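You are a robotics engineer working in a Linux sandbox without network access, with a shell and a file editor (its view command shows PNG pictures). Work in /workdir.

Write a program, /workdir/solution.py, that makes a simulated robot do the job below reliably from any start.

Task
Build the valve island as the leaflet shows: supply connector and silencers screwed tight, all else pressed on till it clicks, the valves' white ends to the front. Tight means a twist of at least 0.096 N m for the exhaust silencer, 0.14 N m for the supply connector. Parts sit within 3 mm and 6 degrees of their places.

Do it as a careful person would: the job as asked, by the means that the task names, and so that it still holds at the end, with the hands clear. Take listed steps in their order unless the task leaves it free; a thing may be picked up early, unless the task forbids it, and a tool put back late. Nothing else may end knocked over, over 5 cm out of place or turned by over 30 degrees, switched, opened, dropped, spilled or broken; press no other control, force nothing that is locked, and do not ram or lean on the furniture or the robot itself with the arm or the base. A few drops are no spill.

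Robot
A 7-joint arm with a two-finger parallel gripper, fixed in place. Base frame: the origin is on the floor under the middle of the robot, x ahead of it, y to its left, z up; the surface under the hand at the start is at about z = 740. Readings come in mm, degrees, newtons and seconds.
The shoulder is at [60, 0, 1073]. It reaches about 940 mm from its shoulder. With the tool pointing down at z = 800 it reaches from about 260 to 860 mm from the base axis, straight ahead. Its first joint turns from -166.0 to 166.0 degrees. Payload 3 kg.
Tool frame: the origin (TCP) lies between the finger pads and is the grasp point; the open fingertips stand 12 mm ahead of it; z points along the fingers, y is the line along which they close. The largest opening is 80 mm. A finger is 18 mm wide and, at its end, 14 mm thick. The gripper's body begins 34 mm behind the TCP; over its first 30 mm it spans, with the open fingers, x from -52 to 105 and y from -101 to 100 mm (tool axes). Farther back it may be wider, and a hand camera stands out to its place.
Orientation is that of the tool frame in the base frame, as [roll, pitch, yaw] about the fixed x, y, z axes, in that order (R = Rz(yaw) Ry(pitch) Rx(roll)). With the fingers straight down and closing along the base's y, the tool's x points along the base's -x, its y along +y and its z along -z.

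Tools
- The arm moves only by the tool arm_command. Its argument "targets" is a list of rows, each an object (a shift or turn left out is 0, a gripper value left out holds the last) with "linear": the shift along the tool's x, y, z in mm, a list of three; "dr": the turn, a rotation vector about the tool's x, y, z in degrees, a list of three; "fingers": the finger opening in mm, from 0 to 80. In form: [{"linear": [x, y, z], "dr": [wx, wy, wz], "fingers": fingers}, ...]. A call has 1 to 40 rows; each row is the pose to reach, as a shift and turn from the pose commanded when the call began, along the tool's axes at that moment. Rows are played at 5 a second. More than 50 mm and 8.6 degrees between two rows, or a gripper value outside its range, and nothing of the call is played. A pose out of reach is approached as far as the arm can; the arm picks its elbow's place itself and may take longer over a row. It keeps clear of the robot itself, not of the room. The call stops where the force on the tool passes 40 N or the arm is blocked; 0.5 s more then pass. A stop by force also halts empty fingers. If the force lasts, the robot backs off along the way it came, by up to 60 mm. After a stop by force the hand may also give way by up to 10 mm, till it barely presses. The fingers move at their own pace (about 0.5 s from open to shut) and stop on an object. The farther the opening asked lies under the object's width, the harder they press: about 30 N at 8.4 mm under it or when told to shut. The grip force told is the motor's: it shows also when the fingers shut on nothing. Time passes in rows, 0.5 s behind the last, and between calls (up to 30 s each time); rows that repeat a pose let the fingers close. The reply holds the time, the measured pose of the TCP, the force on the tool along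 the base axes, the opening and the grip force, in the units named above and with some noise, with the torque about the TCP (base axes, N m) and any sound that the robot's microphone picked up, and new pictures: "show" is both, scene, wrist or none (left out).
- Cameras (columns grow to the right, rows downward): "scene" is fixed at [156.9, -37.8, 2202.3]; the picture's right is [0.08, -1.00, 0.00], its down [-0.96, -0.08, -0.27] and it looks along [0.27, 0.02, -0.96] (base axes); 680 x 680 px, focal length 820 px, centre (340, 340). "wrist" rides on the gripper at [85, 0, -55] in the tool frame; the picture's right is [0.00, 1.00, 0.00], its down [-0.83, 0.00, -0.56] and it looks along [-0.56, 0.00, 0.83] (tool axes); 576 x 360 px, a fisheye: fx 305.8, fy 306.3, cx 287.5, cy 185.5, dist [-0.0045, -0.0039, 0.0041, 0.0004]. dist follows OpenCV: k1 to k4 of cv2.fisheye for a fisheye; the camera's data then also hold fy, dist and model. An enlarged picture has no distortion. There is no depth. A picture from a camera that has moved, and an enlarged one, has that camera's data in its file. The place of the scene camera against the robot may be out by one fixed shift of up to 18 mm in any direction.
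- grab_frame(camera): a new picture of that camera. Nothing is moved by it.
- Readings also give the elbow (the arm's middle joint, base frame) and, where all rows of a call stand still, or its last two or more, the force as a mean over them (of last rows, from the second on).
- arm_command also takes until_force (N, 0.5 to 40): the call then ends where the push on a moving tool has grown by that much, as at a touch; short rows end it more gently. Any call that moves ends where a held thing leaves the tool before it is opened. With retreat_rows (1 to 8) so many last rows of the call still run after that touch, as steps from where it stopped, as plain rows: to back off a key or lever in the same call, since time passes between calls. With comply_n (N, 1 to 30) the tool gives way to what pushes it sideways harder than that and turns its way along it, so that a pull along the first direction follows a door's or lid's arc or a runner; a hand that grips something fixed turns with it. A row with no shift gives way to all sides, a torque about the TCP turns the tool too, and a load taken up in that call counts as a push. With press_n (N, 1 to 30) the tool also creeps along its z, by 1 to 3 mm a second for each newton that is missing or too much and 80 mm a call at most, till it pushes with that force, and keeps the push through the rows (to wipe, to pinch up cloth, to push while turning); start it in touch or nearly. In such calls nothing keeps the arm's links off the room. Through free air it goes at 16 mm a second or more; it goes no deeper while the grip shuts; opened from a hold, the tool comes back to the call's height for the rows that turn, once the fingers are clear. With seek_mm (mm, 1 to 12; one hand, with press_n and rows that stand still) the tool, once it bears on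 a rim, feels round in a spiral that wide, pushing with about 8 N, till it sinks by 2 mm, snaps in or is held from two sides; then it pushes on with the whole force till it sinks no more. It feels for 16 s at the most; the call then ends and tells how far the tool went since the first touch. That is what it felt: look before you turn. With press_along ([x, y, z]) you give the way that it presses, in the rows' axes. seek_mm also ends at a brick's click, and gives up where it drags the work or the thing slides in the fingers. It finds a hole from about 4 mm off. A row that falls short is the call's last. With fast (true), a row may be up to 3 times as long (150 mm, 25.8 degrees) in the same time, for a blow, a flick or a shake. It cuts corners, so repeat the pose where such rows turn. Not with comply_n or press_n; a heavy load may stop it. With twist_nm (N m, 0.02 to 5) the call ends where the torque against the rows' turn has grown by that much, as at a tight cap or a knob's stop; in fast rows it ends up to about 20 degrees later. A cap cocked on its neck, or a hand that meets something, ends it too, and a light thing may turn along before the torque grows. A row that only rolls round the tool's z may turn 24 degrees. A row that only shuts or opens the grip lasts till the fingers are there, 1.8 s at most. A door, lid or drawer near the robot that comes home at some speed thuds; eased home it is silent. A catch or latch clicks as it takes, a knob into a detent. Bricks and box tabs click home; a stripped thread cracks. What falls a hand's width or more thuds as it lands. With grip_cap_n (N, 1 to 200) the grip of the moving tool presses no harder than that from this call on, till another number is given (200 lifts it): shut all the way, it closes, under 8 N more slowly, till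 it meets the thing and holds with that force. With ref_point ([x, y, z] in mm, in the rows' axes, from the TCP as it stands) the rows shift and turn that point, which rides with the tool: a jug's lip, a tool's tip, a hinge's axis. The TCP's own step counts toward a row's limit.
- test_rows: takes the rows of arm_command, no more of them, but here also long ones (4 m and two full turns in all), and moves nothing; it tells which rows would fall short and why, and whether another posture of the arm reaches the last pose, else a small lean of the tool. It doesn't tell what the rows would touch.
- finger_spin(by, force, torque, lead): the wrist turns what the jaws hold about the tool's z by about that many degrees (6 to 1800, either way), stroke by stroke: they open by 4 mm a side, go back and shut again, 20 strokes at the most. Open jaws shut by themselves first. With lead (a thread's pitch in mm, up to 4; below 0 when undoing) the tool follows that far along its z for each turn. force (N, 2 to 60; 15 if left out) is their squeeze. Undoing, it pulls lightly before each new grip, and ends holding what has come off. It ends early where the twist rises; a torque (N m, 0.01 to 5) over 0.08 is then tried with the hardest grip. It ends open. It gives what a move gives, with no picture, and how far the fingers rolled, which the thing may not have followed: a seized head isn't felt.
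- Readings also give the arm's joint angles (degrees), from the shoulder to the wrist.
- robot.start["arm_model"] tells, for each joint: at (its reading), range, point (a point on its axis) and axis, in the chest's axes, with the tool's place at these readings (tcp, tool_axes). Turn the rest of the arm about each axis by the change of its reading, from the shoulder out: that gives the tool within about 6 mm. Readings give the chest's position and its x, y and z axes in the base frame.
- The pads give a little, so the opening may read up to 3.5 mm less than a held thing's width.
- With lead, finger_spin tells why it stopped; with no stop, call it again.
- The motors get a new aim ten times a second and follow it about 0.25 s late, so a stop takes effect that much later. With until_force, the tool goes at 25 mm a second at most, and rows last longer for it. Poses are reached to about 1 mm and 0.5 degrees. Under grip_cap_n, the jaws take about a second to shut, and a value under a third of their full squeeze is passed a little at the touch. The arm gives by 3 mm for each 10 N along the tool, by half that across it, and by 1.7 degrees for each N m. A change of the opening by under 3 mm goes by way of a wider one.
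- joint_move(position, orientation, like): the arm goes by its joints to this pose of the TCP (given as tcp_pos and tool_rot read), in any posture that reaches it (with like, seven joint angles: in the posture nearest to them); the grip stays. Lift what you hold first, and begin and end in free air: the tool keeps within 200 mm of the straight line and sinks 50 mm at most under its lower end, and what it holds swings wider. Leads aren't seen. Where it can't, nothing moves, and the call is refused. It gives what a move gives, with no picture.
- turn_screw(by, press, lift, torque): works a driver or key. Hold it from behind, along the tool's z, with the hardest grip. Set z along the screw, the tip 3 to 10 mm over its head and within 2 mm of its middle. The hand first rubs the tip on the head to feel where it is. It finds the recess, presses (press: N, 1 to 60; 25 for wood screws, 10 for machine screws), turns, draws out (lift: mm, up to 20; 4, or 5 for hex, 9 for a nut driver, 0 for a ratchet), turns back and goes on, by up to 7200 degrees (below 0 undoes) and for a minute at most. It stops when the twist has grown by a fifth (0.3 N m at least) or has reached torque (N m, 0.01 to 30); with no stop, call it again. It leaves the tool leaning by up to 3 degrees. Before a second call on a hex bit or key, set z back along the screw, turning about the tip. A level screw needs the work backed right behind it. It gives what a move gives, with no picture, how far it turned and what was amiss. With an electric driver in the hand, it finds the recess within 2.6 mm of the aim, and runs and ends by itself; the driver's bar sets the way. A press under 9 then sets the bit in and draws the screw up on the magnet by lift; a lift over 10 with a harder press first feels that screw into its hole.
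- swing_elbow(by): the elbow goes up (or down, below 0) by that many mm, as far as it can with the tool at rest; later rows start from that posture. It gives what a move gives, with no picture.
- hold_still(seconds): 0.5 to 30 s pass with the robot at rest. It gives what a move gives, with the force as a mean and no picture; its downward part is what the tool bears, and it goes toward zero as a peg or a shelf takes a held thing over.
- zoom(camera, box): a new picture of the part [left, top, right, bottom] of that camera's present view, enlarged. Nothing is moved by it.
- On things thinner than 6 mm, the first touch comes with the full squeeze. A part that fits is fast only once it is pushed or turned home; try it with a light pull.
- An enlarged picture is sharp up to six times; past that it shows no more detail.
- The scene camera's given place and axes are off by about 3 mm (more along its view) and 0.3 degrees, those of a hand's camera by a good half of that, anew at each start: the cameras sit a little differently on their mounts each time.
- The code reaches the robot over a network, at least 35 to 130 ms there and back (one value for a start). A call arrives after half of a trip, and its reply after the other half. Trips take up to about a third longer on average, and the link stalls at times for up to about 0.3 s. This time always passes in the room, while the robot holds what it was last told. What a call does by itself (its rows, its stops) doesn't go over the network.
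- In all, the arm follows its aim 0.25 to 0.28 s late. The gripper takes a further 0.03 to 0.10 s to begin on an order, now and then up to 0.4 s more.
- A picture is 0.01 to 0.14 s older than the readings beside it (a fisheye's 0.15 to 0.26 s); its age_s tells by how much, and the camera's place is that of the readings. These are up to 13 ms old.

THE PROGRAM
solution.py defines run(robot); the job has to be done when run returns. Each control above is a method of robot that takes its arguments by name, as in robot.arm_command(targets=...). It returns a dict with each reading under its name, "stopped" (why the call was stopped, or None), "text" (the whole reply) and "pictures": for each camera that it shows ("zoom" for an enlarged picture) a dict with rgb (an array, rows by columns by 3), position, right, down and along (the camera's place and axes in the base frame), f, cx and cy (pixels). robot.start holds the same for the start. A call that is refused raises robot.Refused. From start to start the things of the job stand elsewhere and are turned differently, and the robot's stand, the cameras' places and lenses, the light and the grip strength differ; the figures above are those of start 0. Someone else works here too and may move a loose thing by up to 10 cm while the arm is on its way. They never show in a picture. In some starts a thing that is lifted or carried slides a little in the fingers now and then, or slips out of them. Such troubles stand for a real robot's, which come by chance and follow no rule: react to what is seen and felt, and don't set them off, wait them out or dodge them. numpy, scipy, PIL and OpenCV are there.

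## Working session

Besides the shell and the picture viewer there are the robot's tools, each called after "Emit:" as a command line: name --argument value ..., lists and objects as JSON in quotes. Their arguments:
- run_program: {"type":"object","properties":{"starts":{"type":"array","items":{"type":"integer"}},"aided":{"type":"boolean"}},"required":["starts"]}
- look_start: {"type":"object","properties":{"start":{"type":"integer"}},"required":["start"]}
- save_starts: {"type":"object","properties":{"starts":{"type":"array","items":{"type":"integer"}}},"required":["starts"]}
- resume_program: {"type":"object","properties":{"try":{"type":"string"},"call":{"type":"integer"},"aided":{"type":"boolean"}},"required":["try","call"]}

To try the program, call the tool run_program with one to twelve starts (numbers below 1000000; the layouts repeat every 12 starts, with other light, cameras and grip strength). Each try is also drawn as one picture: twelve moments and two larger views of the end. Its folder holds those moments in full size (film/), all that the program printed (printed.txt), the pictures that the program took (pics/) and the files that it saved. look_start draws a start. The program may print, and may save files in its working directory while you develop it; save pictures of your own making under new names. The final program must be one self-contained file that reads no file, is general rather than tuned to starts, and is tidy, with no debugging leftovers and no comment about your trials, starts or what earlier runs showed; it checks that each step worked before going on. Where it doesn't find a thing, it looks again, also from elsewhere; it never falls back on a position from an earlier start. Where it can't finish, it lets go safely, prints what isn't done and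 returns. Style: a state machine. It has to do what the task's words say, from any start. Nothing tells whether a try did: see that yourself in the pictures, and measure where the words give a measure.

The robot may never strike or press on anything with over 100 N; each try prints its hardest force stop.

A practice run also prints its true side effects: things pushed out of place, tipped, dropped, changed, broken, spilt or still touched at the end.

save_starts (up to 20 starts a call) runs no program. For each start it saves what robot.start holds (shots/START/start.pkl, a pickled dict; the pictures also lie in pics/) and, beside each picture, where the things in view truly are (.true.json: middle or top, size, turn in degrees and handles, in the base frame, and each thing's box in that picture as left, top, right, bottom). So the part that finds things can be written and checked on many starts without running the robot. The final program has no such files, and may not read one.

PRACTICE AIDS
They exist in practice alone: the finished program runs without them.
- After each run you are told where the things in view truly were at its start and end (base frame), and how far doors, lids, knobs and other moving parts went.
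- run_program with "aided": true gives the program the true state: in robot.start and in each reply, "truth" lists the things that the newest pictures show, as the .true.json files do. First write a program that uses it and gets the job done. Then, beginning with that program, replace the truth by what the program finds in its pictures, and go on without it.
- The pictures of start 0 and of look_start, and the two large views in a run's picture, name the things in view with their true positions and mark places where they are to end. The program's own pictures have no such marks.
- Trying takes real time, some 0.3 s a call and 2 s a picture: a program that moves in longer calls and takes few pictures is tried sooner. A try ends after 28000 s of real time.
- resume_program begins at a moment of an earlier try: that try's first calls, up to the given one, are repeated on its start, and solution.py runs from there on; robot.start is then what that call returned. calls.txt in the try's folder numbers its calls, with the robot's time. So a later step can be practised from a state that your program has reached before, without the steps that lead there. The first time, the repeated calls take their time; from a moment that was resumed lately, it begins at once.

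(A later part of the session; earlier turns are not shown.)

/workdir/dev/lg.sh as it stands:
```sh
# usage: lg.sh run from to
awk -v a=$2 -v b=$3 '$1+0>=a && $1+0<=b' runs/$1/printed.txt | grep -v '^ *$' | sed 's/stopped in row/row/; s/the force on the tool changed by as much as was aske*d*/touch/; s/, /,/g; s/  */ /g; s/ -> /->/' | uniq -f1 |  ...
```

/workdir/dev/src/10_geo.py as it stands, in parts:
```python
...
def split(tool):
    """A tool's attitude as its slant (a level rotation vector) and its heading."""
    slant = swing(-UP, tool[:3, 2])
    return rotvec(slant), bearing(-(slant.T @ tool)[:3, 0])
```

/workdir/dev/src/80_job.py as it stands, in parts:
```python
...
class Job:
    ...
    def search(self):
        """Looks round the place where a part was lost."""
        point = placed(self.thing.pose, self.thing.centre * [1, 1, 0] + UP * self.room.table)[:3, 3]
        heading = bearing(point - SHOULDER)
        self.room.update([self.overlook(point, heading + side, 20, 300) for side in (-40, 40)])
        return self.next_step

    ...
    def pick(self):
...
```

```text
truly, at the start (base frame, mm): double valve middle [237.0, 685.0, 764.0], turned -48.0 degrees; single valve middle [209.0, 717.0, 761.0], turned 132.0 degrees; blanking cover middle [334.0, 673.0, 754.0], turned -162.0 degrees; single valve middle [402.0, 400.0, 756.0], turned -31.0 degrees; double valve middle [265.0, 654.0, 764.0], turned 132.0 degrees; solenoid coil middle [330.0, 827.0, 757.0], turned 69.0 degrees; hose fitting middle [825.0, 78.0, 755.0], turned 19.0 degrees; solenoid coil middle [171.0, 489.0, 757.0], turned -134.0 degrees; hose fitting middle [437.0, 440.0, 755.0], turned 51.0 degrees; solenoid coil middle [482.0, 643.0, 757.0], turned 107.0 degrees; hose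 fitting middle [790.0, 258.0, 755.0], turned -174.0 degrees; solenoid coil middle [242.0, 488.0, 757.0], turned 150.0 degrees; hose fitting middle [682.0, 448.0, 755.0], turned 163.0 degrees; exhaust silencer middle [658.0, 262.0, 771.0], turned -47.0 degrees; exhaust silencer middle [699.0, 218.0, 771.0], turned -47.0 degrees; supply connector middle [787.0, 55.0, 752.0], turned -176.0 degrees
truly, at the end (base frame, mm): double valve middle [575.0, 395.0, 789.0], turned -45.0 degrees; single valve middle [551.0, 419.0, 786.0], turned -45.0 degrees; blanking cover middle [527.0, 443.0, 779.0], turned -45.0 degrees; single valve middle [503.0, 467.0, 786.0], turned -45.0 degrees; double valve middle [479.0, 491.0, 789.0], turned -45.0 degrees; solenoid coil middle [470.0, 273.0, 757.0], turned -45.0 degrees; hose fitting middle [546.0, 366.0, 776.0], turned 35.0 degrees; solenoid coil middle [580.0, 447.0, 787.0], turned 135.0 degrees; hose fitting middle [450.0, 462.0, 776.0], turned 52.0 degrees; solenoid coil middle [507.0, 519.0, 787.0], turned 135.0 degrees; hose fitting middle [522.0, 390.0, 776.0], turned -172.0 degrees; solenoid coil middle [532.0, 495.0, 787.0], turned 135.0 degrees; hose fitting middle [474.0, 438.0, 776.0], turned 147.0 degrees; exhaust silencer middle [635.0, 378.0, 784.0], turned -39.0 degrees; exhaust silencer middle [594.0, 337.0, 784.0], turned -41.0 degrees; supply connector middle [441.0, 529.0, 780.0], turned -70.0 degrees
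  1370 choose_grip -> pick (2.5s #160) cost 6.3 seated True w 14 open 30.0 rel 19.5 at [0.0, 0.0, 25.0] lean 0 roll 23/8 reach 688/527
  1380 feel_hold ->  (0.1s #162) held c[-0.57, -0.0, 10.26] r[0.0, 0.3, 0.0] s1.00 true-in-tool [0.0, -0.6, 9.5] tilt 0 gap 12.9
  1382 pick -> carry (0.2s #162) 
  1386 check_hold -> True (0.2s #163) same held c[-0.57, -0.0, 10.26] r[0.0, 0.3, 0.0] s1.00 true-in-tool [0.5, -0.2, 9.9] tilt 0 ownTilt 0 gap 12.9
  1386 carry -> press (0.2s #163) 
  1392 line_up -> True (0.0s #163) off [0.0, 0.71, 12.55] rot [-0.2, -0.2, -0.4] F [0.3, 0.6, -0.5] gap 12.9
  1396    > arm_ {'until_force': 12} |  | snap | p [546.6, 365.8, 785.3] F [-2.6, 1.2, 5.9] T [0.0, 0.06, 0.04] gap 12.9 
  1396 sink ->  (0.0s #163) off [0.99, -0.09, -0.55] rot [-0.1, -0.2, 0.2] F [-2.6, 1.2, 5.9] gap 12.9
  1401 press -> confirm (0.0s #163) 
  1402 confirm -> next_step (0.1s #164) done True err[0.4, -0.4, -0.4] dyaw 0.0 tilt 0.0/0
  1404 inspect ->  (0.1s #165) 
Not done: solenoid coil on station 5



                                                                                                                                                                                                                                                                                                                                                                                                                                                                                                                                                                                                                                                                                                                                                                                                                                                                                                                                                                                                                                                                                                                                                                                                                                                                                                                                                                                                                                        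                
real 1800 sim 1404 done 15 tries [4, 1, 1, 2, 2, 2, 2, 1, 2, 2, 1, 12, 1, 1, 1, 1]

start 56: the program ran to its end; ended at 1105 s after 547 calls; force stops 0; side effects: none; picture: runs/014_start56/film.png
truly, at the start (base frame, mm): double valve middle [196.0, 545.0, 764.0], turned -77.0 degrees; single valve middle [194.0, 592.0, 763.0], turned -10.0 degrees; blanking cover middle [628.0, 441.0, 749.0], turned -175.0 degrees; single valve middle [231.0, 438.0, 761.0], turned 41.0 degrees; double valve middle [205.0, 504.0, 764.0], turned 103.0 degrees; solenoid coil middle [63.0, 577.0, 757.0], turned 105.0 degrees; hose fitting middle [672.0, 106.0, 755.0], turned -119.0 degrees; solenoid coil middle [167.0, 678.0, 757.0], turned -170.0 degrees; hose fitting middle [719.0, 104.0, 755.0], turned -80.0 degrees; solenoid coil middle [529.0, 562.0, 757.0], turned -120.0 degrees; hose fitting middle [461.0, 128.0, 755.0], turned 45.0 degrees; solenoid coil middle [395.0, 330.0, 757.0], turned 28.0 degrees; hose fitting middle [565.0, 203.0, 755.0], turned 6.0 degrees; exhaust silencer middle [717.0, 324.0, 771.0], turned -44.0 degrees; exhaust silencer middle [760.0, 283.0, 771.0], turned -44.0 degrees; supply connector middle [803.0, 241.0, 768.0], turned -44.0 degrees
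truly, at the end (base frame, mm): double valve middle [540.0, 359.0, 789.0], turned -45.0 degrees; single valve middle [516.0, 383.0, 786.0], turned -45.0 degrees; blanking cover middle [492.0, 407.0, 779.0], turned -45.0 degrees; single valve middle [468.0, 431.0, 786.0], turned -45.0 degrees; double valve middle [444.0, 455.0, 789.0], turned -45.0 degrees; solenoid coil middle [569.0, 387.0, 787.0], turned -45.0 degrees; hose fitting middle [487.0, 354.0, 776.0], turned -105.0 degrees; solenoid coil middle [544.0, 412.0, 787.0], turned 135.0 degrees; hose fitting middle [511.0, 330.0, 776.0], turned -65.0 degrees; solenoid coil middle [472.0, 484.0, 787.0], turned 135.0 degrees; hose fitting middle [439.0, 402.0, 776.0], turned 47.0 degrees; solenoid coil middle [496.0, 460.0, 787.0], turned -45.0 degrees; hose fitting middle [415.0, 426.0, 776.0], turned 6.0 degrees; exhaust silencer middle [600.0, 342.0, 784.0], turned -39.0 degrees; exhaust silencer middle [559.0, 301.0, 784.0], turned -37.0 degrees; supply connector middle [406.0, 494.0, 780.0], turned -13.0 degrees
.0] lean 0 roll 22/9 reach 587/478
  1084 feel_hold ->  (0.1s #122) held c[-0.41, 0.01, 9.63] r[0.0, -0.2, 0.0] s1.00 true-in-tool [-0.5, -0.5, 9.6] tilt 0 gap 13.4
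  1086 pick -> carry (0.2s #122) 
  1090 check_hold -> True (0.2s #123) same held c[-0.41, 0.01, 9.63] r[0.0, -0.2, 0.0] s1.00 true-in-tool [-0.4, -0.6, 10.2] tilt 1 ownTilt 0 gap 13.4
  1090 carry -> press (0.3s #123) 
  1095 line_up -> True (0.0s #123) off [0.32, 0.03, 12.07] rot [0.2, -0.2, 0.1] F [-1.0, 0.4, -0.3] gap 13.4
  1099    > arm_ {'until_force': 12} | stopped in row 15: the force on the tool changed by as much as was asked; the commanded pose now lies on the r | snap | p [511.3, 330.1, 785.4] F [1.3, 0.8, 0.3] T [0.01, 0.01, -0.02] gap 13.4 
  1099 sink ->  (0.0s #123) off [0.33, 0.18, -0.03] rot [-0.1, 0.1, 0.1] F [1.3, 0.8, 0.3] gap 13.4
  1101 press -> confirm (0.0s #123) 
  1103 confirm -> next_step (0.1s #124) done True err[0.5, -0.0, -0.2] dyaw 0.0 tilt 0.0/0
  1104 inspect ->  (0.1s #125) 
The valve island is built.



                                                                                                                                                                                                                                                                                                                                                                                                                                                                                                                                                                                                                                                                                                                                                                                                                                                                                                                                                                                                                                                                                                                                                                                                                                                                                                                                                                                                                                                        
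real 1487 sim 1104 done 16 tries [1, 2, 1, 3, 2, 2, 2, 2, 3, 2, 2, 2, 1, 1, 1, 1]

start 57: the program ran to its end; ended at 1340 s after 689 calls; force stops 0; side effects: none; picture: runs/014_start57/film.png
truly, at the start (base frame, mm): double valve middle [350.0, 681.0, 764.0], turned -61.0 degrees; single valve middle [188.0, 699.0, 756.0], turned -127.0 degrees; blanking cover middle [432.0, 660.0, 754.0], turned 86.0 degrees; single valve middle [391.0, 608.0, 761.0], turned -61.0 degrees; double valve middle [371.0, 644.0, 764.0], turned 119.0 degrees; solenoid coil middle [479.0, 365.0, 757.0], turned 82.0 degrees; hose fitting middle [721.0, 340.0, 755.0], turned 105.0 degrees; solenoid coil middle [402.0, 394.0, 757.0], turned -168.0 degrees; hose fitting middle [559.0, 559.0, 755.0], turned 93.0 degrees; solenoid coil middle [318.0, 466.0, 757.0], turned -71.0 degrees; hose fitting middle [720.0, 428.0, 755.0], turned 140.0 degrees; solenoid coil middle [680.0, 478.0, 757.0], turned -78.0 degrees; hose fitting middle [804.0, 329.0, 755.0], turned 106.0 degrees; exhaust silencer middle [646.0, 252.0, 762.0], turned 85.0 degrees; exhaust silencer middle [746.0, 147.0, 771.0], turned -69.0 degrees; supply connector middle [852.0, 32.0, 752.0], turned -23.0 degrees
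truly, at the end (base frame, mm): double valve middle [611.0, 359.0, 789.0], turned -45.0 degrees; single valve middle [587.0, 383.0, 786.0], turned -45.0 degrees; blanking cover middle [563.0, 407.0, 779.0], turned -45.0 degrees; single valve middle [539.0, 431.0, 786.0], turned -45.0 degrees; double valve middle [515.0, 455.0, 789.0], turned -45.0 degrees; solenoid coil middle [543.0, 484.0, 787.0], turned 135.0 degrees; hose fitting middle [510.0, 402.0, 776.0], turned -1.0 degrees; solenoid coil middle [615.0, 412.0, 787.0], turned 135.0 degrees; hose fitting middle [486.0, 426.0, 776.0], turned 63.0 degrees; solenoid coil middle [639.0, 387.0, 787.0], turned -46.0 degrees; hose fitting middle [558.0, 354.0, 776.0], turned 77.0 degrees; solenoid coil middle [567.0, 460.0, 787.0], turned -45.0 degrees; hose fitting middle [582.0, 330.0, 776.0], turned 109.0 degrees; exhaust silencer middle [670.0, 342.0, 784.0], turned 23.0 degrees; exhaust silencer middle [629.0, 301.0, 784.0], turned -54.0 degrees; supply connector middle [477.0, 494.0, 780.0], turned 171.0 degrees
  1310 choose_grip -> pick (1.1s #157) cost 10.4 seated True w 14 open 30.0 rel 15.7 at [0.0, 0.0, 25.0] lean 20 roll 18/13 reach 678/482
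  1319 feel_hold ->  (0.1s #159) held c[2.58, -0.02, 9.47] r[0.0, 0.2, -0.0] s1.00 true-in-tool [2.3, 0.3, 9.4] tilt 0 gap 13.1
  1321 pick -> carry (0.2s #159) 
  1324 check_hold -> True (0.2s #160) same held c[2.58, -0.02, 9.47] r[0.0, 0.2, -0.0] s1.00 true-in-tool [2.3, 0.1, 10.2] tilt 0 ownTilt 0 gap 13.1
  1324 carry -> press (0.2s #160) 
  1330 line_up -> True (0.0s #160) off [-0.85, -0.65, 12.12] rot [-0.3, 0.1, -0.1] F [-0.1, -0.6, -0.3] gap 13.1
  1333    > arm_ {'until_force': 12} |  | snap | p [581.1, 329.4, 785.7] F [-2.7, -0.6, 9.4] T [0.01, 0.04, -0.02] gap 13.1 
  1333 sink ->  (0.0s #160) off [-0.52, -0.15, 0.12] rot [-0.1, -0.0, -0.2] F [-2.7, -0.6, 9.4] gap 13.1
  1337 press -> confirm (0.0s #160) 
  1338 confirm -> next_step (0.1s #161) done True err[0.0, 0.4, -0.2] dyaw 0.0 tilt 0.0/0
  1340 inspect ->  (0.1s #162) 
The valve island is built.



                                                                                                                                                                                                                                                                                                                                                                                                                                                                                                                                                                                                                                                                                                                                                                                                                                                                                                                                                                                                                                                                                                                                                                                                                                                                                                                                                                                                                                                        
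real 1790 sim 1340 done 16 tries [10, 1, 1, 2, 2, 2, 2, 2, 2, 2, 2, 2, 1, 3, 2, 1]

start 58: the program ran to its end; ended at 1145 s after 529 calls; force stops 0; side effects: none; picture: runs/014_start58/film.png
truly, at the start (base frame, mm): double valve middle [233.0, 713.0, 764.0], turned -45.0 degrees; single valve middle [203.0, 743.0, 761.0], turned 135.0 degrees; blanking cover middle [336.0, 560.0, 752.0], turned -31.0 degrees; single valve middle [292.0, 654.0, 761.0], turned -45.0 degrees; double valve middle [262.0, 684.0, 764.0], turned 135.0 degrees; solenoid coil middle [542.0, 574.0, 757.0], turned -139.0 degrees; hose fitting middle [436.0, 398.0, 755.0], turned 30.0 degrees; solenoid coil middle [369.0, 773.0, 757.0], turned -93.0 degrees; hose fitting middle [595.0, 219.0, 755.0], turned 172.0 degrees; solenoid coil middle [481.0, 697.0, 757.0], turned -65.0 degrees; hose fitting middle [572.0, 171.0, 755.0], turned -118.0 degrees; solenoid coil middle [193.0, 572.0, 757.0], turned 59.0 degrees; hose fitting middle [741.0, 394.0, 755.0], turned 41.0 degrees; exhaust silencer middle [683.0, 357.0, 771.0], turned -45.0 degrees; exhaust silencer middle [725.0, 314.0, 771.0], turned -45.0 degrees; supply connector middle [635.0, 166.0, 760.0], turned 53.0 degrees
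truly, at the end (base frame, mm): double valve middle [540.0, 430.0, 789.0], turned -46.0 degrees; single valve middle [516.0, 454.0, 786.0], turned -45.0 degrees; blanking cover middle [492.0, 478.0, 779.0], turned -45.0 degrees; single valve middle [468.0, 502.0, 786.0], turned -45.0 degrees; double valve middle [444.0, 526.0, 789.0], turned -45.0 degrees; solenoid coil middle [472.0, 554.0, 787.0], turned 135.0 degrees; hose fitting middle [511.0, 401.0, 776.0], turned 14.0 degrees; solenoid coil middle [544.0, 482.0, 787.0], turned -45.0 degrees; hose fitting middle [415.0, 497.0, 776.0], turned 172.0 degrees; solenoid coil middle [496.0, 530.0, 787.0], turned -44.0 degrees; hose fitting middle [487.0, 425.0, 776.0], turned -117.0 degrees; solenoid coil middle [569.0, 458.0, 787.0], turned -45.0 degrees; hose fitting middle [439.0, 473.0, 776.0], turned 39.0 degrees; exhaust silencer middle [600.0, 413.0, 784.0], turned -170.0 degrees; exhaust silencer middle [559.0, 372.0, 784.0], turned -179.0 degrees; supply connector middle [406.0, 564.0, 780.0], turned 111.0 degrees
] lean 0 roll 14/4 reach 471/522
  1127 feel_hold ->  (0.1s #123) held c[0.19, 0.03, 9.71] r[-0.0, -0.2, -0.0] s1.00 true-in-tool [-0.3, 0.1, 10.6] tilt 0 gap 13.1
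  1128 pick -> carry (0.2s #123) 
  1130 check_hold -> True (0.3s #124) same held c[0.19, 0.03, 9.71] r[-0.0, -0.2, -0.0] s1.00 true-in-tool [0.9, -0.3, 10.1] tilt 0 ownTilt 0 gap 13.1
  1130 carry -> press (0.3s #124) 
  1136 line_up -> True (0.0s #124) off [0.02, 0.24, 11.49] rot [0.3, -0.2, -0.2] F [0.8, 0.5, 0.7] gap 13.1
  1139    > arm_ {'until_force': 12} | stopped in row 12: the force on the tool changed by as much as was asked; the commanded pose now lies on the r | snap | p [511.6, 401.2, 785.8] F [-2.4, 0.1, 1.4] T [-0.03, -0.01, 0.0] gap 13.1 
  1139 sink ->  (0.0s #124) off [-0.08, -0.25, 0.29] rot [0.0, 0.2, -0.2] F [-2.4, 0.1, 1.4] gap 13.1
  1142 press -> confirm (0.0s #124) 
  1143 confirm -> next_step (0.1s #125) done True err[0.2, 0.2, -0.2] dyaw 0.0 tilt 0.0/0
  1145 inspect ->  (0.1s #126) 
The valve island is built.



                                                                                                                                                                                                                                                                                                                                                                                                                                                                                                                                                                                                                                                                                                                                                                                                                                                                                                                                                                                                                                                                                                                                                                                                                                                                                                                                                                                                                                                        
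real 1454 sim 1145 done 16 tries [1, 1, 1, 2, 2, 2, 2, 2, 2, 2, 3, 2, 1, 1, 1, 4]

start 59: the program ran to its end; ended at 1070 s after 519 calls; force stops 0; side effects: none; picture: runs/014_start59/film.png
truly, at the start (base frame, mm): double valve middle [120.0, 667.0, 764.0], turned -18.0 degrees; single valve middle [80.0, 680.0, 761.0], turned 162.0 degrees; blanking cover middle [459.0, 609.0, 749.0], turned -2.0 degrees; single valve middle [248.0, 632.0, 761.0], turned -48.0 degrees; double valve middle [151.0, 639.0, 766.0], turned 166.0 degrees; solenoid coil middle [272.0, 803.0, 757.0], turned -170.0 degrees; hose fitting middle [524.0, 288.0, 755.0], turned 105.0 degrees; solenoid coil middle [431.0, 673.0, 757.0], turned -14.0 degrees; hose fitting middle [461.0, 290.0, 755.0], turned -108.0 degrees; solenoid coil middle [280.0, 462.0, 757.0], turned -74.0 degrees; hose fitting middle [525.0, 545.0, 755.0], turned -92.0 degrees; solenoid coil middle [394.0, 339.0, 757.0], turned 126.0 degrees; hose fitting middle [281.0, 334.0, 755.0], turned 47.0 degrees; exhaust silencer middle [634.0, 450.0, 762.0], turned -36.0 degrees; exhaust silencer middle [700.0, 292.0, 771.0], turned -47.0 degrees; supply connector middle [741.0, 248.0, 768.0], turned -47.0 degrees
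truly, at the end (base frame, mm): double valve middle [469.0, 430.0, 789.0], turned -45.0 degrees; single valve middle [445.0, 454.0, 786.0], turned -45.0 degrees; blanking cover middle [421.0, 478.0, 779.0], turned -45.0 degrees; single valve middle [397.0, 502.0, 786.0], turned -45.0 degrees; double valve middle [373.0, 526.0, 789.0], turned -45.0 degrees; solenoid coil middle [498.0, 458.0, 787.0], turned 135.0 degrees; hose fitting middle [440.0, 401.0, 776.0], turned 91.0 degrees; solenoid coil middle [401.0, 555.0, 787.0], turned -45.0 degrees; hose fitting middle [416.0, 425.0, 776.0], turned -124.0 degrees; solenoid coil middle [425.0, 530.0, 787.0], turned -45.0 degrees; hose fitting middle [368.0, 473.0, 776.0], turned -93.0 degrees; solenoid coil middle [474.0, 482.0, 787.0], turned 135.0 degrees; hose fitting middle [344.0, 497.0, 776.0], turned 17.0 degrees; exhaust silencer middle [529.0, 413.0, 784.0], turned -163.0 degrees; exhaust silencer middle [488.0, 372.0, 784.0], turned -180.0 degrees; supply connector middle [335.0, 564.0, 780.0], turned -7.0 degrees
.0] lean 0 roll 28/-2 reach 469/472
  1051 feel_hold ->  (0.1s #113) held c[-0.26, -0.01, 9.37] r[0.0, 0.2, -0.0] s1.00 true-in-tool [0.7, 0.1, 9.0] tilt 0 gap 13.1
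  1052 pick -> carry (0.2s #113) 
  1055 check_hold -> True (0.3s #114) same held c[-0.26, -0.01, 9.37] r[0.0, 0.2, -0.0] s1.00 true-in-tool [-0.0, 0.1, 9.0] tilt 1 ownTilt 0 gap 13.1
  1055 carry -> press (0.3s #114) 
  1061 line_up -> True (0.0s #114) off [-0.3, 0.23, 12.14] rot [0.3, -0.3, 0.4] F [-0.6, -0.9, 0.3] gap 13.1
  1064    > arm_ {'until_force': 12} | stopped in row 15: the force on the tool changed by as much as was asked; the commanded pose now lies on the r | snap | p [440.4, 401.2, 784.8] F [0.0, 0.1, 0.9] T [-0.03, -0.03, 0.0] gap 13.1 
  1064 sink ->  (0.0s #114) off [0.33, -0.19, -0.47] rot [-0.0, 0.2, -0.1] F [0.0, 0.1, 0.9] gap 13.1
  1067 press -> confirm (0.0s #114) 
  1068 confirm -> next_step (0.1s #115) done True err[0.2, 0.2, -0.1] dyaw 0.0 tilt 0.0/0
  1070 inspect ->  (0.1s #116) 
The valve island is built.



                                                                                                                                                                                                                                                                                                                                                                                                                                                                                                                                                                                                                                                                                                                                                                                                                                                                                                                                                                                                                                                                                                                                                                                                                                                                                                                                                                                                                                                        
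real 1354 sim 1070 done 16 tries [1, 1, 1, 2, 2, 3, 2, 2, 2, 2, 2, 2, 1, 1, 1, 1]
```

```bash
cd /workdir; sh dev/lg.sh 014_start53 330 800 200 | grep -v 'line_up\|choose_grip\|examine\|feel_hold\|pick->\|carry->' | head -120
```

```text
 363 > fing {'by': 360,'force': 15,'torque': 0.14,'lead': 1.5} | the twist at the wrist rose to the torque asked for | | p [615.9,-182.2,796.3] F [0.0,-0.1,-0.1] T [-0.01,-0.01,0.01] gap 28.3 330.0
 365 screw->confirm (0.1s #25) 
 366 confirm->next_step (0.1s #26) done True err[-0.3,-0.0,-0.1] dyaw 0.0 tilt 0.0/0
 386 check_hold->True (0.2s #31) same held c[-0.67,-0.0,10.28] r[0.0,0.1,0.0] s1.00 true-in-tool [-1.0,-0.2,10.4] tilt 0 ownTilt 0 gap 17.1
 394 > arm_ {'until_force': 5} | row 8: touch; the commanded pose now lies on the ro | | p [557.3,-181.9,797.8] F [-0.9,-0.1,0.4] T [0.03,-0.02,0.0] gap 17.1 
 394 sink->(0.0s #31) off [0.23,-0.03,3.62] rot [-0.1,0.1,-0.2] F [-0.9,-0.1,0.4] gap 17.1
 421 > fing {'by': 360,'force': 15,'torque': 0.14,'lead': 1.5} | | | p [557.9,-182.1,796.6] F [0.0,0.0,-0.3] T [0.02,0.0,0.01] gap 28.1 360.0
 449 > fing {'by': 360,'force': 15,'torque': 0.14,'lead': 1.5} | | | p [558.2,-182.1,796.1] F [1.0,0.7,0.3] T [0.02,0.03,-0.02] gap 28.5 360.0
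 477 > fing {'by': 360,'force': 15,'torque': 0.14,'lead': 1.5} | | | p [557.7,-182.0,795.5] F [-0.1,0.1,-0.8] T [-0.01,0.02,0.02] gap 28.5 360.0
 512 > fing {'by': 360,'force': 15,'torque': 0.14,'lead': 1.5} | the twist at the wrist rose to the torque asked for | | p [558.0,-181.8,794.6] F [0.0,-0.7,-0.2] T [0.02,-0.01,0.02] gap 28.5 341.0
 514 screw->confirm (0.1s #31) 
 515 confirm->next_step (0.1s #32) done True err[-0.3,0.1,-0.1] dyaw 0.0 tilt 0.0/0
 540 check_hold->True (0.2s #37) same held c[0.48,0.01,10.86] r[0.0,0.4,0.0] s1.00 true-in-tool [1.4,0.2,11.3] tilt 0 ownTilt 1 gap 17.3
 549 > arm_ {'until_force': 12} | row 11: touch; the commanded pose now lies on the r | snap | p [586.6,-59.9,790.1] F [-1.1,-0.4,1.3] T [0.02,0.04,-0.01] gap 17.3 
 549 sink->(0.0s #37) off [0.31,0.05,-0.16] rot [-0.1,0.0,-0.0] F [-1.1,-0.4,1.3] gap 17.3
 552 press->confirm (0.0s #37) 
 553 confirm->next_step (0.1s #38) done True err[-0.1,0.0,0.4] dyaw -0.1 tilt 0.0/0
 572 check_hold->True (0.3s #43) same held c[-0.1,-0.06,11.23] r[0.1,0.0,-0.0] s1.00 true-in-tool [-0.0,-0.2,10.9] tilt 0 ownTilt 0 gap 47.4
 580 > arm_ {'until_force': 12} | row 10: touch; the commanded pose now lies on the r | snap | p [586.0,-26.1,797.5] F [-0.9,1.3,0.3] T [-0.04,0.07,0.03] gap 47.4 
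 580 sink->(0.0s #43) off [0.06,-0.04,-0.13] rot [-0.0,0.1,-0.1] F [-0.9,1.3,0.3] gap 47.4
 583 press->confirm (0.0s #43) 
 584 confirm->next_step (0.1s #44) done True err[-0.1,0.0,0.4] dyaw -0.1 tilt 0.0/0
 590 short: row 9,10,11 (row 9: joint 7 at its end (1 is at the shoulder); short by 6.0 mm and 24.0 
 590 short: row 9,10,11 (row 9: joint 7 at its end (1 is at the shoulder); short by 7.0 mm and 23.0 
 590 short: row 9,10,11 (row 9: joint 7 at its end (1 is at the shoulder); short by 6.0 mm and 24.0 
 590 short: row 11,12,13 (row 11: joint 7 at its end (1 is at the shoulder); short by 4.0 mm and 19.
 590 short: row 11,12,13 (row 11: joint 2,7 at its end (1 is at the shoulder); short by 7.0 mm and 
 590 short: row 11,12,13 (row 11: joint 7 at its end (1 is at the shoulder); short by 4.0 mm and 19.
 590 short: row 11,12,13 (row 11: joint 2,7 at its end (1 is at the shoulder); short by 8.0 mm and 
 590 short: row 11,12,13 (row 11: joint 7 at its end (1 is at the shoulder); short by 4.0 mm and 19.
 590 short: row 11,12,13 (row 11: joint 2,7 at its end (1 is at the shoulder); short by 7.0 mm and 
 608 check_hold->True (0.2s #49) same held c[-0.75,0.01,16.81] r[0.0,-0.1,0.0] s1.00 true-in-tool [-0.7,0.3,16.6] tilt 0 ownTilt 0 gap 17.6
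 617 > arm_ {'until_force': 12} | row 12: touch; the commanded pose now lies on the r | snap | p [585.3,-93.9,803.2] F [-0.7,0.4,1.8] T [-0.01,0.03,0.0] gap 17.6 
 617 sink->(0.0s #49) off [0.14,0.19,-0.01] rot [0.2,0.1,-0.1] F [-0.7,0.4,1.8] gap 17.6
 620 press->confirm (0.0s #49) 
 621 confirm->next_step (0.1s #50) done True err[-0.2,0.0,0.4] dyaw -0.1 tilt 0.0/0
 639 check_hold->True (0.2s #55) same held c[0.32,-0.03,12.81] r[-0.0,0.0,0.1] s1.00 true-in-tool [-0.1,0.4,13.0] tilt 0 ownTilt 0 gap 47.7
 648 > arm_ {'until_force': 12} | row 10: touch; the commanded pose now lies on the r | snap | p [586.0,7.9,802.3] F [-0.3,-0.8,-0.8] T [-0.03,0.01,0.04] gap 47.7 
 648 sink->(0.0s #55) off [0.05,-0.39,0.09] rot [0.1,0.0,0.2] F [-0.3,-0.8,-0.8] gap 47.7
 650 press->confirm (0.0s #55) 
 651 confirm->next_step (0.1s #56) done True err[-0.0,0.0,0.4] dyaw -0.1 tilt 0.0/0
 673 check_hold->True (0.2s #61) same held c[-0.0,-0.04,13.78] r[0.1,-0.4,-0.0] s1.00 true-in-tool [0.8,0.0,14.2] tilt 0 ownTilt 0 gap 47.7
 682 > arm_ {'until_force': 12} | row 11: touch; the commanded pose now lies on the r | snap | p [586.0,-127.6,802.9] F [1.0,-0.6,-1.9] T [0.08,-0.08,0.05] gap 47.7 
 682 sink->(0.0s #61) off [0.1,0.21,-0.28] rot [-0.1,0.2,0.0] F [1.0,-0.6,-1.9] gap 47.7
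 684 press->confirm (0.0s #61) 
 685 confirm->next_step (0.1s #62) done True err[-0.2,0.0,0.4] dyaw -0.1 tilt 0.0/0
 705 check_hold->True (0.2s #67) same held c[-0.43,-0.01,18.59] r[0.0,0.1,0.0] s1.00 true-in-tool [-1.2,0.2,18.4] tilt 0 ownTilt 0 gap 17.2
 714 > arm_ {'until_force': 12} | | snap | p [625.6,8.1,806.3] F [-4.5,0.5,10.0] T [-0.01,0.07,0.0] gap 17.1 
 714 sink->(0.0s #67) off [0.09,0.12,0.31] rot [-0.0,-0.0,-0.1] F [-4.5,0.5,10.0] gap 17.1
 718 press->confirm (0.0s #67) 
 719 confirm->next_step (0.1s #68) done True err[-0.0,-0.0,0.4] dyaw 0.9 tilt 0.0/0
 738 check_hold->True (0.2s #73) same held c[2.92,-0.0,20.39] r[0.0,-0.1,-0.0] s1.00 true-in-tool [2.0,-0.7,19.8] tilt 3 ownTilt 0 gap 17.1
 747 > arm_ {'until_force': 12} | | snap | p [625.1,-25.9,807.0] F [-1.1,0.0,8.2] T [0.0,0.31,-0.05] gap 17.1 
 747 sink->(0.0s #73) off [-0.6,0.12,-0.99] rot [-0.0,0.6,-0.0] F [-1.1,0.0,8.2] gap 17.1
 750 > arm_ {} | | pop | p [625.2,-25.9,806.9] F [-0.3,0.1,0.2] T [-0.02,0.0,-0.05] gap 19.5 
 751 press->confirm (0.0s #73) 
 752 confirm->next_step (0.1s #74) done True err[-0.1,-0.0,0.4] dyaw -0.1 tilt 0.0/0
 752 next_step->feel_top (0.0s #74) === blanking cover station 3 try 2 J[5.0,22.0,-7.0,131.0,9.0,17.0,-9.0]
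 762 > arm_ {'until_force': 12} | row 10: touch; the commanded pose now lies on the r | | p [586.0,-60.1,800.4] F [-1.2,0.3,0.7] T [0.01,0.01,0.0] gap 0.0 
 763 feel_top->next_step (0.1s #74) 
 763 next_step->feel_top (0.0s #74) === single valve station 2 try 2 J[-15.0,20.0,8.0,131.0,-6.0,29.0,-92.0]
 770 > arm_ {'until_force': 12} | row 10: touch; the commanded pose now lies on the r | | p [585.8,-25.7,814.4] F [-0.2,0.8,0.3] T [0.01,0.0,-0.05] gap 0.0 
 771 feel_top->next_step (0.0s #74) 
 771 next_step->feel_top (0.0s #74) === double valve station 1 try 2 J[-12.0,18.0,9.0,132.0,-6.0,30.0,-88.0]
 778 > arm_ {'until_force': 12} | row 11: touch; the commanded pose now lies on the r | | p [585.4,8.2,820.4] F [-0.3,-0.1,0.4] T [0.0,0.01,0.04] gap 0.0 
 780 feel_top->next_step (0.0s #74) 
 780 next_step->feel_top (0.0s #74) === solenoid coil station 1 try 2 J[-10.0,17.0,10.0,132.0,-6.0,31.0,-84.0]
 789 > arm_ {'until_force': 12} | row 10: touch; the commanded pose now lies on the r | snap | p [625.8,7.7,816.3] F [-0.5,0.0,0.7] T [-0.02,0.0,0.0] gap 0.0 
 790 feel_top->next_step (0.0s #74) 
 790 next_step->feel_top (0.0s #74) === solenoid coil station 2 try 2 J[5.0,23.0,-4.0,124.0,3.0,33.0,-1.0]
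 797 > arm_ {'until_force': 12} | row 10: touch; the commanded pose now lies on the r | | p [625.9,-26.6,816.5] F [-0.3,0.6,0.6] T [0.01,-0.01,0.0] gap 0.0 
 798 feel_top->next_step (0.0s #74) 
```

```bash
cd /workdir; cat > dev/st.py <<'E'
import sys,re,glob
for d in sorted(glob.glob(f'/workdir/runs/{sys.argv[1]}_start*')):
    out=[];cur=None
    for l in open(d+'/printed.txt'):
        m=re.search(r'next_step -> (\w+).*=== (\w+) (\w+) (.*) try (\d+)',l)
        if m:
            nm=m[3][:4] if m[3]!='valve' else m[2][:3]
            cur=nm+m[4][-1]
            if m[1]=='feel_top': out.append('^'+cur)
            else: out.append('\n  '+cur if m[5]!='1' else '\n  '+cur)
            continue
        m=re.search(r'choose_grip -> pick.*seated (\w+) w (\S+) open \S+ rel (\S+) at \[(.*)\] lean (\d+)',l)
        if m: out.append(f"[{'' if m[1]=='True' else 'RELAY '}w{m[2]} r{m[3][:4]} {m[4].replace(' ','')} l{m[5]}]")
        if '| pop' in l or 'pop |' in l or 'pop,' in l: out.append('POP'+l.split()[0])
        if 'SLID' in l: out.append('SLID'+l.split()[0])
        if 'seek_mm' in l: out.append('seek'+('+' if 'snap' in l else '-'))
        if 'done False' in l: out.append('NOTSEEN')
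        m=re.search(r' (recover|let_go|search|unscrew|survey) ->',l)
        if m: out.append(m[1]+l.split()[0])
        if out and out[-1].startswith('^') and '| snap' in l: out[-1]+='!'
    txt=' '.join(out).split('\n')
    keep=[t.strip() for t in txt if re.search(sys.argv[2] if len(sys.argv)>2 else r'POP|SLID|seek|NOT|recov|let_go|search|unscr|RELAY|\^',t)]
    print(d.split('/')[-1]); print('   '+'\n   '.join(keep))
E
python3 dev/st.py 014 | cut -c1-220
```

```text
014_start48
   connt [w23 r35 0.0,0.0,29.0 l0] recover79 let_go82 search88
   sin2 [w48 r60 0.0,0.0,27.0 l0] seek+
   sin4 [w48 r60 0.0,0.0,27.0 l0] seek+
   coil1 [RELAY w24 r55.8 2.0,4.0,32.0 l0] recover778 let_go781 search791
   coil2 [w18 r19.7 0.0,0.0,38.0 l0] POP868 ^cove3 ^sin2 ^dou1 ^coil1! ^coil2
   coil4 [w18 r30 0.0,0.0,32.0 l10] seek+
014_start49
   silet [RELAY w18 r34.0 0.0,0.0,34.0 l10] [w18 r30 0.0,0.0,34.0 l0]
   dou1 [w48 r60 0.0,0.0,32.0 l0] seek+
   coil2 [w18 r19.7 0.0,0.0,35.0 l10] SLID789 POP798 ^cove3 ^sin2 ^dou1 ^coil1! ^coil2
   coil5 [w18 r19.7 0.0,0.0,32.0 l0] POP915 ^sin4 ^dou5 ^coil4! ^coil5
014_start50
   coil2 [w18 r19.7 0.0,0.0,32.0 l0] POP803 ^cove3 ^sin2 ^dou1 ^coil1! ^coil2
   coil5 [w18 r19.7 0.0,0.0,32.0 l0] POP927 ^sin4 ^dou5 ^coil4! ^coil5
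   fitt5 [w14 r19.5 0.0,0.0,25.0 l0] POP1180 ^sin4 ^dou5 ^fitt4! ^fitt5
014_start51
   coil2 [RELAY w24 r40.0 0.0,0.0,32.0 l20] [w18 r19.7 0.0,0.0,32.0 l0] POP781 ^cove3 ^sin2 ^dou1 ^coil1! ^coil2
   coil5 [w18 r19.7 0.0,0.0,32.0 l0] POP892 ^sin4 ^dou5 ^coil4! ^coil5
   fitt5 [w14 r19.5 0.0,0.0,25.0 l0] seek+
014_start52
   dou5 [w48 r60 0.0,0.0,32.0 l0] seek+
   coil1 [RELAY w24 r40.0 0.0,0.0,32.0 l10] [w18 r30 0.0,0.0,35.0 l0]
   coil2 [w18 r19.7 0.0,0.0,32.0 l0] POP781 ^cove3 ^sin2 ^dou1 ^coil1! ^coil2
   coil5 [w18 r19.7 0.0,0.0,32.0 l0] POP896 ^sin4 ^dou5 ^coil4! ^coil5
   fitt5 [w14 r19.5 0.0,0.0,25.0 l0] seek+
014_start53
   coil2 [w18 r19.7 0.0,0.0,38.0 l10] POP750 ^cove3 ^sin2 ^dou1 ^coil1! ^coil2
   coil5 [w18 r19.7 0.0,0.0,32.0 l0] POP864 ^sin4 ^dou5 ^coil4! ^coil5
014_start54
   sin4 [w48 r60 0.0,0.0,27.0 l10] seek+
   coil2 [RELAY w24 r40.0 0.0,0.0,35.0 l10] [w18 r19.7 0.0,0.0,32.0 l0] POP860 ^cove3 ^sin2 ^dou1 ^coil1! ^coil2
   coil5 [w18 r19.7 0.0,0.0,32.0 l0] POP970 ^sin4 ^dou5 ^coil4! ^coil5
   fitt2 [w14 r19.5 0.0,0.0,25.0 l0] POP1081 ^cove3 ^sin2 ^dou1 ^fitt1! ^fitt2
014_start55
   connt [RELAY w23 r39.0 -0.0,7.7,18.0 l90] [RELAY w23 r39.0 -0.0,7.6,26.0 l60] recover110
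   connt [RELAY w23 r39.0 0.0,7.6,26.0 l60] SLID132 [w23 r35 0.0,0.0,29.0 l0]
   sin4 [RELAY w48 r64.0 0.0,0.0,27.0 l0] [w48 r60 0.0,0.0,27.0 l0]
   coil2 [w18 r19.7 0.0,0.0,32.0 l0] POP858 ^cove3 ^sin2 ^dou1 ^coil1! ^coil2
   coil5 [RELAY w24 r40.0 0.0,0.0,32.0 l40] SLID970 [RELAY w24 r40.0 0.0,9.8,36.0 l40] [w18 r19.7 0.0,0.0,32.0 l0] seek- recover1048
   coil5 [w18 r19.7 0.0,0.0,32.0 l0] seek- recover1145 [w18 r19.7 0.0,0.0,32.0 l0] seek- recover1192
014_start56
   silet [w18 r30 0.0,0.0,34.0 l0] SLID226 recover228 SLID231 [w18 r30 0.0,0.0,34.0 l0]
   silet [w18 r30 0.0,0.0,34.0 l0] seek-
   cove3 [RELAY w18 r49.1 4.0,-2.0,26.0 l0] [w18 r30 0.0,0.0,20.0 l0]
   coil1 [RELAY w24 r40.0 0.0,0.0,32.0 l0] [w18 r30 0.0,0.0,35.0 l0]
   coil2 [w18 r19.7 0.0,0.0,35.0 l0] POP817 ^cove3 ^sin2 ^dou1 ^coil1! ^coil2
   coil5 [w18 r19.7 0.0,0.0,32.0 l0] SLID918 POP929 ^sin4 ^dou5 ^coil4! ^coil5
014_start57
   connt [RELAY w23 r39.0 -0.0,7.6,26.0 l60] recover73 let_go76 search84
   connt [RELAY w23 r39.0 -0.0,9.1,18.0 l100] [RELAY w23 r39.0 0.0,7.6,26.0 l60] recover138
   connt [RELAY w23 r39.0 -0.0,7.6,26.0 l60] recover156
   connt [RELAY w23 r39.0 -0.0,7.6,26.0 l60] recover174
   connt [RELAY w23 r39.0 0.0,7.6,26.0 l60] recover192
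   connt [RELAY w23 r39.0 0.0,7.6,26.0 l60] recover211
   connt [RELAY w23 r39.0 0.0,7.6,26.0 l60] recover228
   connt [RELAY w23 r39.0 0.0,7.6,26.0 l60] [w23 r35 0.0,0.0,29.0 l0] seek-
   dou5 [w48 r60 0.0,0.0,32.0 l0] seek+
   coil2 [w18 r19.7 0.0,0.0,35.0 l10] SLID937 seek+ POP950 ^cove3 ^sin2 ^dou1 ^coil1! ^coil2
   coil5 [w18 r19.7 0.0,0.0,32.0 l0] POP1060 ^sin4 ^dou5 ^coil4! ^coil5
   fitt2 [w14 r19.5 0.0,0.0,25.0 l10] SLID1157 recover1160 SLID1162 [RELAY w14 r30.0 0.0,9.2,25.0 l90] recover1192 let_go1195 search1203
   fitt4 [RELAY w14 r30.0 -0.0,9.1,25.0 l60] [w14 r26 0.0,0.0,28.0 l0]
014_start58
   sin2 [w48 r60 0.0,0.0,27.0 l0] seek+
   coil2 [w18 r19.7 0.0,0.0,35.0 l20] SLID780 POP791 ^cove3 ^sin2 ^dou1 ^coil1! ^coil2
   coil4 [RELAY w24 r40.0 0.0,0.0,32.0 l30] [w18 r30 0.0,0.0,32.0 l0]
   coil5 [w18 r19.7 0.0,0.0,32.0 l0] POP933 ^sin4 ^dou5 ^coil4! ^coil5
014_start59
   sin4 [RELAY w48 r64.0 0.0,0.0,27.0 l0] SLID612 [w48 r60 0.0,0.0,27.0 l0]
   coil2 [w18 r19.7 0.0,0.0,32.0 l0] POP785 POP787 ^cove3 ^sin2 ^dou1 ^coil1! ^coil2!
   coil5 [w18 r19.7 0.0,0.0,35.0 l20] POP899 NOTSEEN ^sin4 ^dou5 ^coil4! ^coil5
```

```bash
cd /workdir; sh dev/lg.sh 014_start48 40 125 230; echo ......; sh dev/lg.sh 014_start48 755 815 230; echo .....;  sh dev/lg.sh 014_start48 955 1075 230
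```

```text
 46 > arm_ {'until_force': 3} | row 15: touch; the commanded pose now lies on the r | | p [581.0,87.1,782.3] F [0.2,0.2,0.5] T [0.01,0.01,0.0] gap 0.0 
 48 > arm_ {'press_n': 3} | | | p [581.5,87.4,782.3] F [-0.7,-0.2,2.5] T [0.02,0.02,-0.01] gap 0.0 
 50 calibrate->take_stock (2.0s #14) M [586.1,-10.29,770.3] 0.04 mount [0.62,0.08,0.6]
 50 take_stock->next_step (6.9s #14) doub0.89 doub0.76 sing0.87 sing0.90 blan0.96 exha0.88 exha0.83 sole0.82 sole0.80 sole0.89 sole0.99 supp0.70 hose0.70 hose0.65 hose0.76 hose0.67 n=16
 50 next_step->examine (0.0s #14) === supply connector the supply port try 1 J[28.0,25.0,-17.0,131.0,16.0,26.0,-2.0]
 63 examine->choose_grip (0.8s #16) [24.9,-475.4,-10.0] tilt 0 s0.62 err[0.4,0.4,0.3] dyaw 0.0 tilt 0.0/0 loose 16
 63 choose_grip->pick (0.2s #16) cost 1.3 seated True w 23 open 39.0 rel 35 at [0.0,0.0,29.0] lean 0 roll 10/18 reach 654/456
 72 feel_hold->(0.1s #18) held c[-0.78,-0.08,9.93] r[-0.0,-0.1,0.0] s1.00 true-in-tool [-0.8,-0.0,10.1] tilt 0 gap 26.1
 73 pick->carry (0.2s #18) 
 79 > arm_ {} | row 25: the held thing left the tool; the commanded pose is now the measured one | | p [588.4,111.0,842.3] F [0.5,-0.2,-0.6] T [0.02,0.01,0.02] gap 0.1 
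 79 carry->recover (0.0s #18) 
 79 recover->let_go (0.0s #18) 
 82 let_go->search (0.0s #18) 
 88 search->next_step (0.5s #20) 
 88 next_step->examine (0.0s #20) === supply connector the supply port try 2 J[25.0,9.0,-13.0,124.0,-8.0,58.0,-35.0]
 95 examine->choose_grip (0.9s #22) [5.7,52.2,20.0] tilt 0 s0.66 err[-0.2,-0.1,0.3] dyaw 0.0 tilt 0.0/0 loose 16
 95 choose_grip->pick (0.4s #22) cost 1.4 seated True w 23 open 39.0 rel 35 at [0.0,0.0,29.0] lean 0 roll 2/18 reach 450/456
 104 feel_hold->(0.1s #24) held c[-0.42,-0.08,9.12] r[-0.0,-0.1,0.0] s1.00 true-in-tool [-1.1,-0.2,9.2] tilt 0 gap 25.8
 106 pick->carry (0.2s #24) 
 108 check_hold->True (0.2s #25) same held c[-0.42,-0.08,9.12] r[-0.0,-0.1,0.0] s1.00 true-in-tool [-0.1,-0.5,9.6] tilt 0 ownTilt 0 gap 25.8
 108 carry->screw (0.2s #25) 
 113 line_up->True (0.0s #25) off [-0.12,-0.17,10.98] rot [0.0,-0.0,-0.2] F [-0.1,-0.1,-0.4] gap 25.8
 115 > arm_ {'until_force': 5} | row 6: touch; the commanded pose now lies on the ro | | p [585.6,111.6,795.0] F [2.5,-2.9,-0.4] T [0.01,0.01,0.0] gap 25.8 
 115 sink->(0.0s #25) off [0.05,0.01,5.58] rot [-0.0,-0.2,-0.3] F [2.5,-2.9,-0.4] gap 25.8
......
 760 examine->choose_grip (0.6s #70) [-71.6,105.5,-13.0] tilt 0 s0.89 err[0.5,-0.8,0.3] dyaw 0.9 tilt 0.0/0 loose 8
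 760 choose_grip->pick (3.5s #70) cost 11.1 seated False w 24 open 55.87122646268279 rel 55.87122646268279 at [2.0,4.0,32.0] lean 0 roll 171/24 reach 384/379
 775 feel_hold->(0.0s #71) held c[5.16,-0.7,14.23] r[-0.0,-0.0,-0.2] s1.00 true-in-tool [4.8,-1.5,14.7] tilt 0 gap 28.2
 776 pick->carry (0.2s #71) 
 778 > arm_ {} | row 7: the held thing left the tool; the commanded pose is now the measured one | | p [492.2,127.4,854.8] F [-0.6,0.4,-1.2] T [-0.13,0.0,0.0] gap 0.0 
 778 carry->recover (0.0s #71) 
 778 recover->let_go (0.0s #71) 
 781 let_go->search (0.0s #71) 
 791 search->next_step (1.2s #73) 
 791 next_step->examine (0.0s #73) === solenoid coil station 1 try 2 J[-5.0,-4.0,21.0,141.0,-10.0,54.0,-34.0]
 799 examine->choose_grip (1.1s #75) [-73.7,44.4,-21.8] tilt 88 s0.84 err[0.3,0.0,-0.5] dyaw 1.5 tilt 87.7/90 loose 8
 799 choose_grip->next_step (5.1s #75) 
 799 next_step->examine (0.0s #75) === solenoid coil station 1 try 3 J[-19.0,7.0,23.0,145.0,-6.0,29.0,4.0]
 810 examine->choose_grip (0.5s #77) [-108.7,169.9,-13.0] tilt 0 s0.93 err[0.3,-0.4,0.3] dyaw 0.1 tilt 0.0/0 loose 8
 810 choose_grip->pick (0.2s #77) cost 1.6 seated True w 18 open 34.0 rel 30 at [0.0,0.0,35.0] lean 0 roll 63/-6 reach 370/485
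.....
 955 press->confirm (0.0s #92) 
 956 confirm->next_step (0.1s #93) done True err[0.1,-0.3,0.3] dyaw 0.0 tilt 0.0/0
 956 next_step->examine (0.0s #93) === solenoid coil station 5 try 1 J[-5.0,23.0,1.0,130.0,1.0,17.0,-5.0]
 962 examine->choose_grip (1.0s #95) [-74.2,43.9,-21.0] tilt 90 s0.79 err[-0.1,-0.4,0.3] dyaw 0.5 tilt 90.0/90 loose 5
 962 choose_grip->next_step (4.5s #95) 
 962 next_step->examine (0.0s #95) === solenoid coil station 5 try 2 J[6.0,7.0,-2.0,145.0,1.0,29.0,-1.0]
 971 examine->choose_grip (1.1s #97) [-74.0,44.0,-21.0] tilt 90 s0.85 err[0.1,-0.4,0.3] dyaw 0.7 tilt 90.0/90 loose 5
 971 choose_grip->next_step (4.7s #97) 
 971 next_step->examine (0.0s #97) === solenoid coil station 5 try 3 J[4.0,6.0,0.0,146.0,-1.0,28.0,-29.0]
 982 examine->choose_grip (1.2s #99) [-74.1,44.1,-21.0] tilt 90 s0.83 err[0.0,-0.3,0.3] dyaw 0.7 tilt 90.0/90 loose 5
 982 choose_grip->next_step (4.4s #99) 
 982 next_step->examine (0.0s #99) === solenoid coil station 5 try 4 J[4.0,6.0,1.0,145.0,-0.0,29.0,-30.0]
 992 examine->choose_grip (1.2s #101) [-73.6,44.2,-21.0] tilt 93 s0.81 err[0.5,-0.1,0.3] dyaw 0.9 tilt 93.1/90 loose 5
 992 choose_grip->next_step (4.2s #101) 
 992 next_step->examine (0.0s #101) === solenoid coil station 5 try 5 J[1.0,6.0,3.0,146.0,-1.0,28.0,-59.0]
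 1004 examine->choose_grip (1.2s #103) [-74.0,44.0,-21.0] tilt 90 s0.84 err[0.0,-0.3,0.3] dyaw 0.8 tilt 90.0/90 loose 5
 1004 choose_grip->next_step (4.2s #103) 
 1004 next_step->examine (0.0s #103) === solenoid coil station 5 try 6 J[5.0,6.0,-1.0,145.0,0.0,29.0,-0.0]
 1014 examine->choose_grip (0.8s #105) [-74.3,44.1,-21.0] tilt 90 s0.80 err[-0.2,-0.2,0.3] dyaw 0.6 tilt 90.0/90 loose 5
 1014 choose_grip->next_step (3.9s #105) 
 1014 next_step->examine (0.0s #105) === solenoid coil station 5 try 7 J[5.0,6.0,-0.0,145.0,0.0,29.0,-0.0]
 1023 examine->choose_grip (0.9s #107) [-73.8,44.1,-21.0] tilt 90 s0.84 err[0.3,-0.2,0.3] dyaw 0.6 tilt 90.0/90 loose 5
 1023 choose_grip->next_step (4.2s #107) 
 1023 next_step->examine (0.0s #107) === solenoid coil station 5 try 8 J[2.0,6.0,2.0,145.0,-1.0,28.0,-29.0]
 1033 examine->choose_grip (0.9s #109) [-73.8,44.1,-21.0] tilt 90 s0.85 err[0.3,-0.3,0.3] dyaw 0.6 tilt 90.0/90 loose 5
 1033 choose_grip->next_step (2.5s #109) 
 1033 next_step->examine (0.0s #109) === solenoid coil station 5 try 9 J[2.0,6.0,2.0,146.0,-1.0,28.0,-29.0]
 1042 examine->choose_grip (0.9s #111) [-73.9,44.2,-21.0] tilt 90 s0.83 err[0.2,-0.1,0.3] dyaw 0.7 tilt 90.0/90 loose 5
 1042 choose_grip->next_step (3.4s #111) 
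 1042 next_step->examine (0.0s #111) === solenoid coil station 5 try 10 J[2.0,6.0,2.0,146.0,-1.0,28.0,-29.0]
 1051 examine->choose_grip (0.9s #113) [-73.9,44.1,-21.0] tilt 90 s0.82 err[0.1,-0.3,0.3] dyaw 0.7 tilt 90.0/90 loose 5
 1051 choose_grip->next_step (2.5s #113) 
 1051 next_step->examine (0.0s #113) === solenoid coil station 5 try 11 J[2.0,6.0,2.0,146.0,-1.0,28.0,-29.0]
 1060 examine->choose_grip (0.9s #115) [-74.1,44.3,-21.0] tilt 93 s0.79 err[-0.0,-0.1,0.3] dyaw 1.5 tilt 93.0/90 loose 5
 1060 choose_grip->next_step (3.7s #115) 
 1060 next_step->examine (0.0s #115) === solenoid coil station 5 try 12 J[4.0,7.0,0.0,145.0,0.0,29.0,0.0]
 1069 examine->choose_grip (0.8s #117) [-73.9,44.2,-21.0] tilt 90 s0.82 err[0.2,-0.2,0.3] dyaw 0.5 tilt 90.0/90 loose 5
 1069 choose_grip->next_step (3.8s #117) 
 1069 next_step->examine (0.0s #117) === hose fitting station 1 try 1 J[2.0,6.0,3.0,146.0,-1.0,28.0,-29.0]
```

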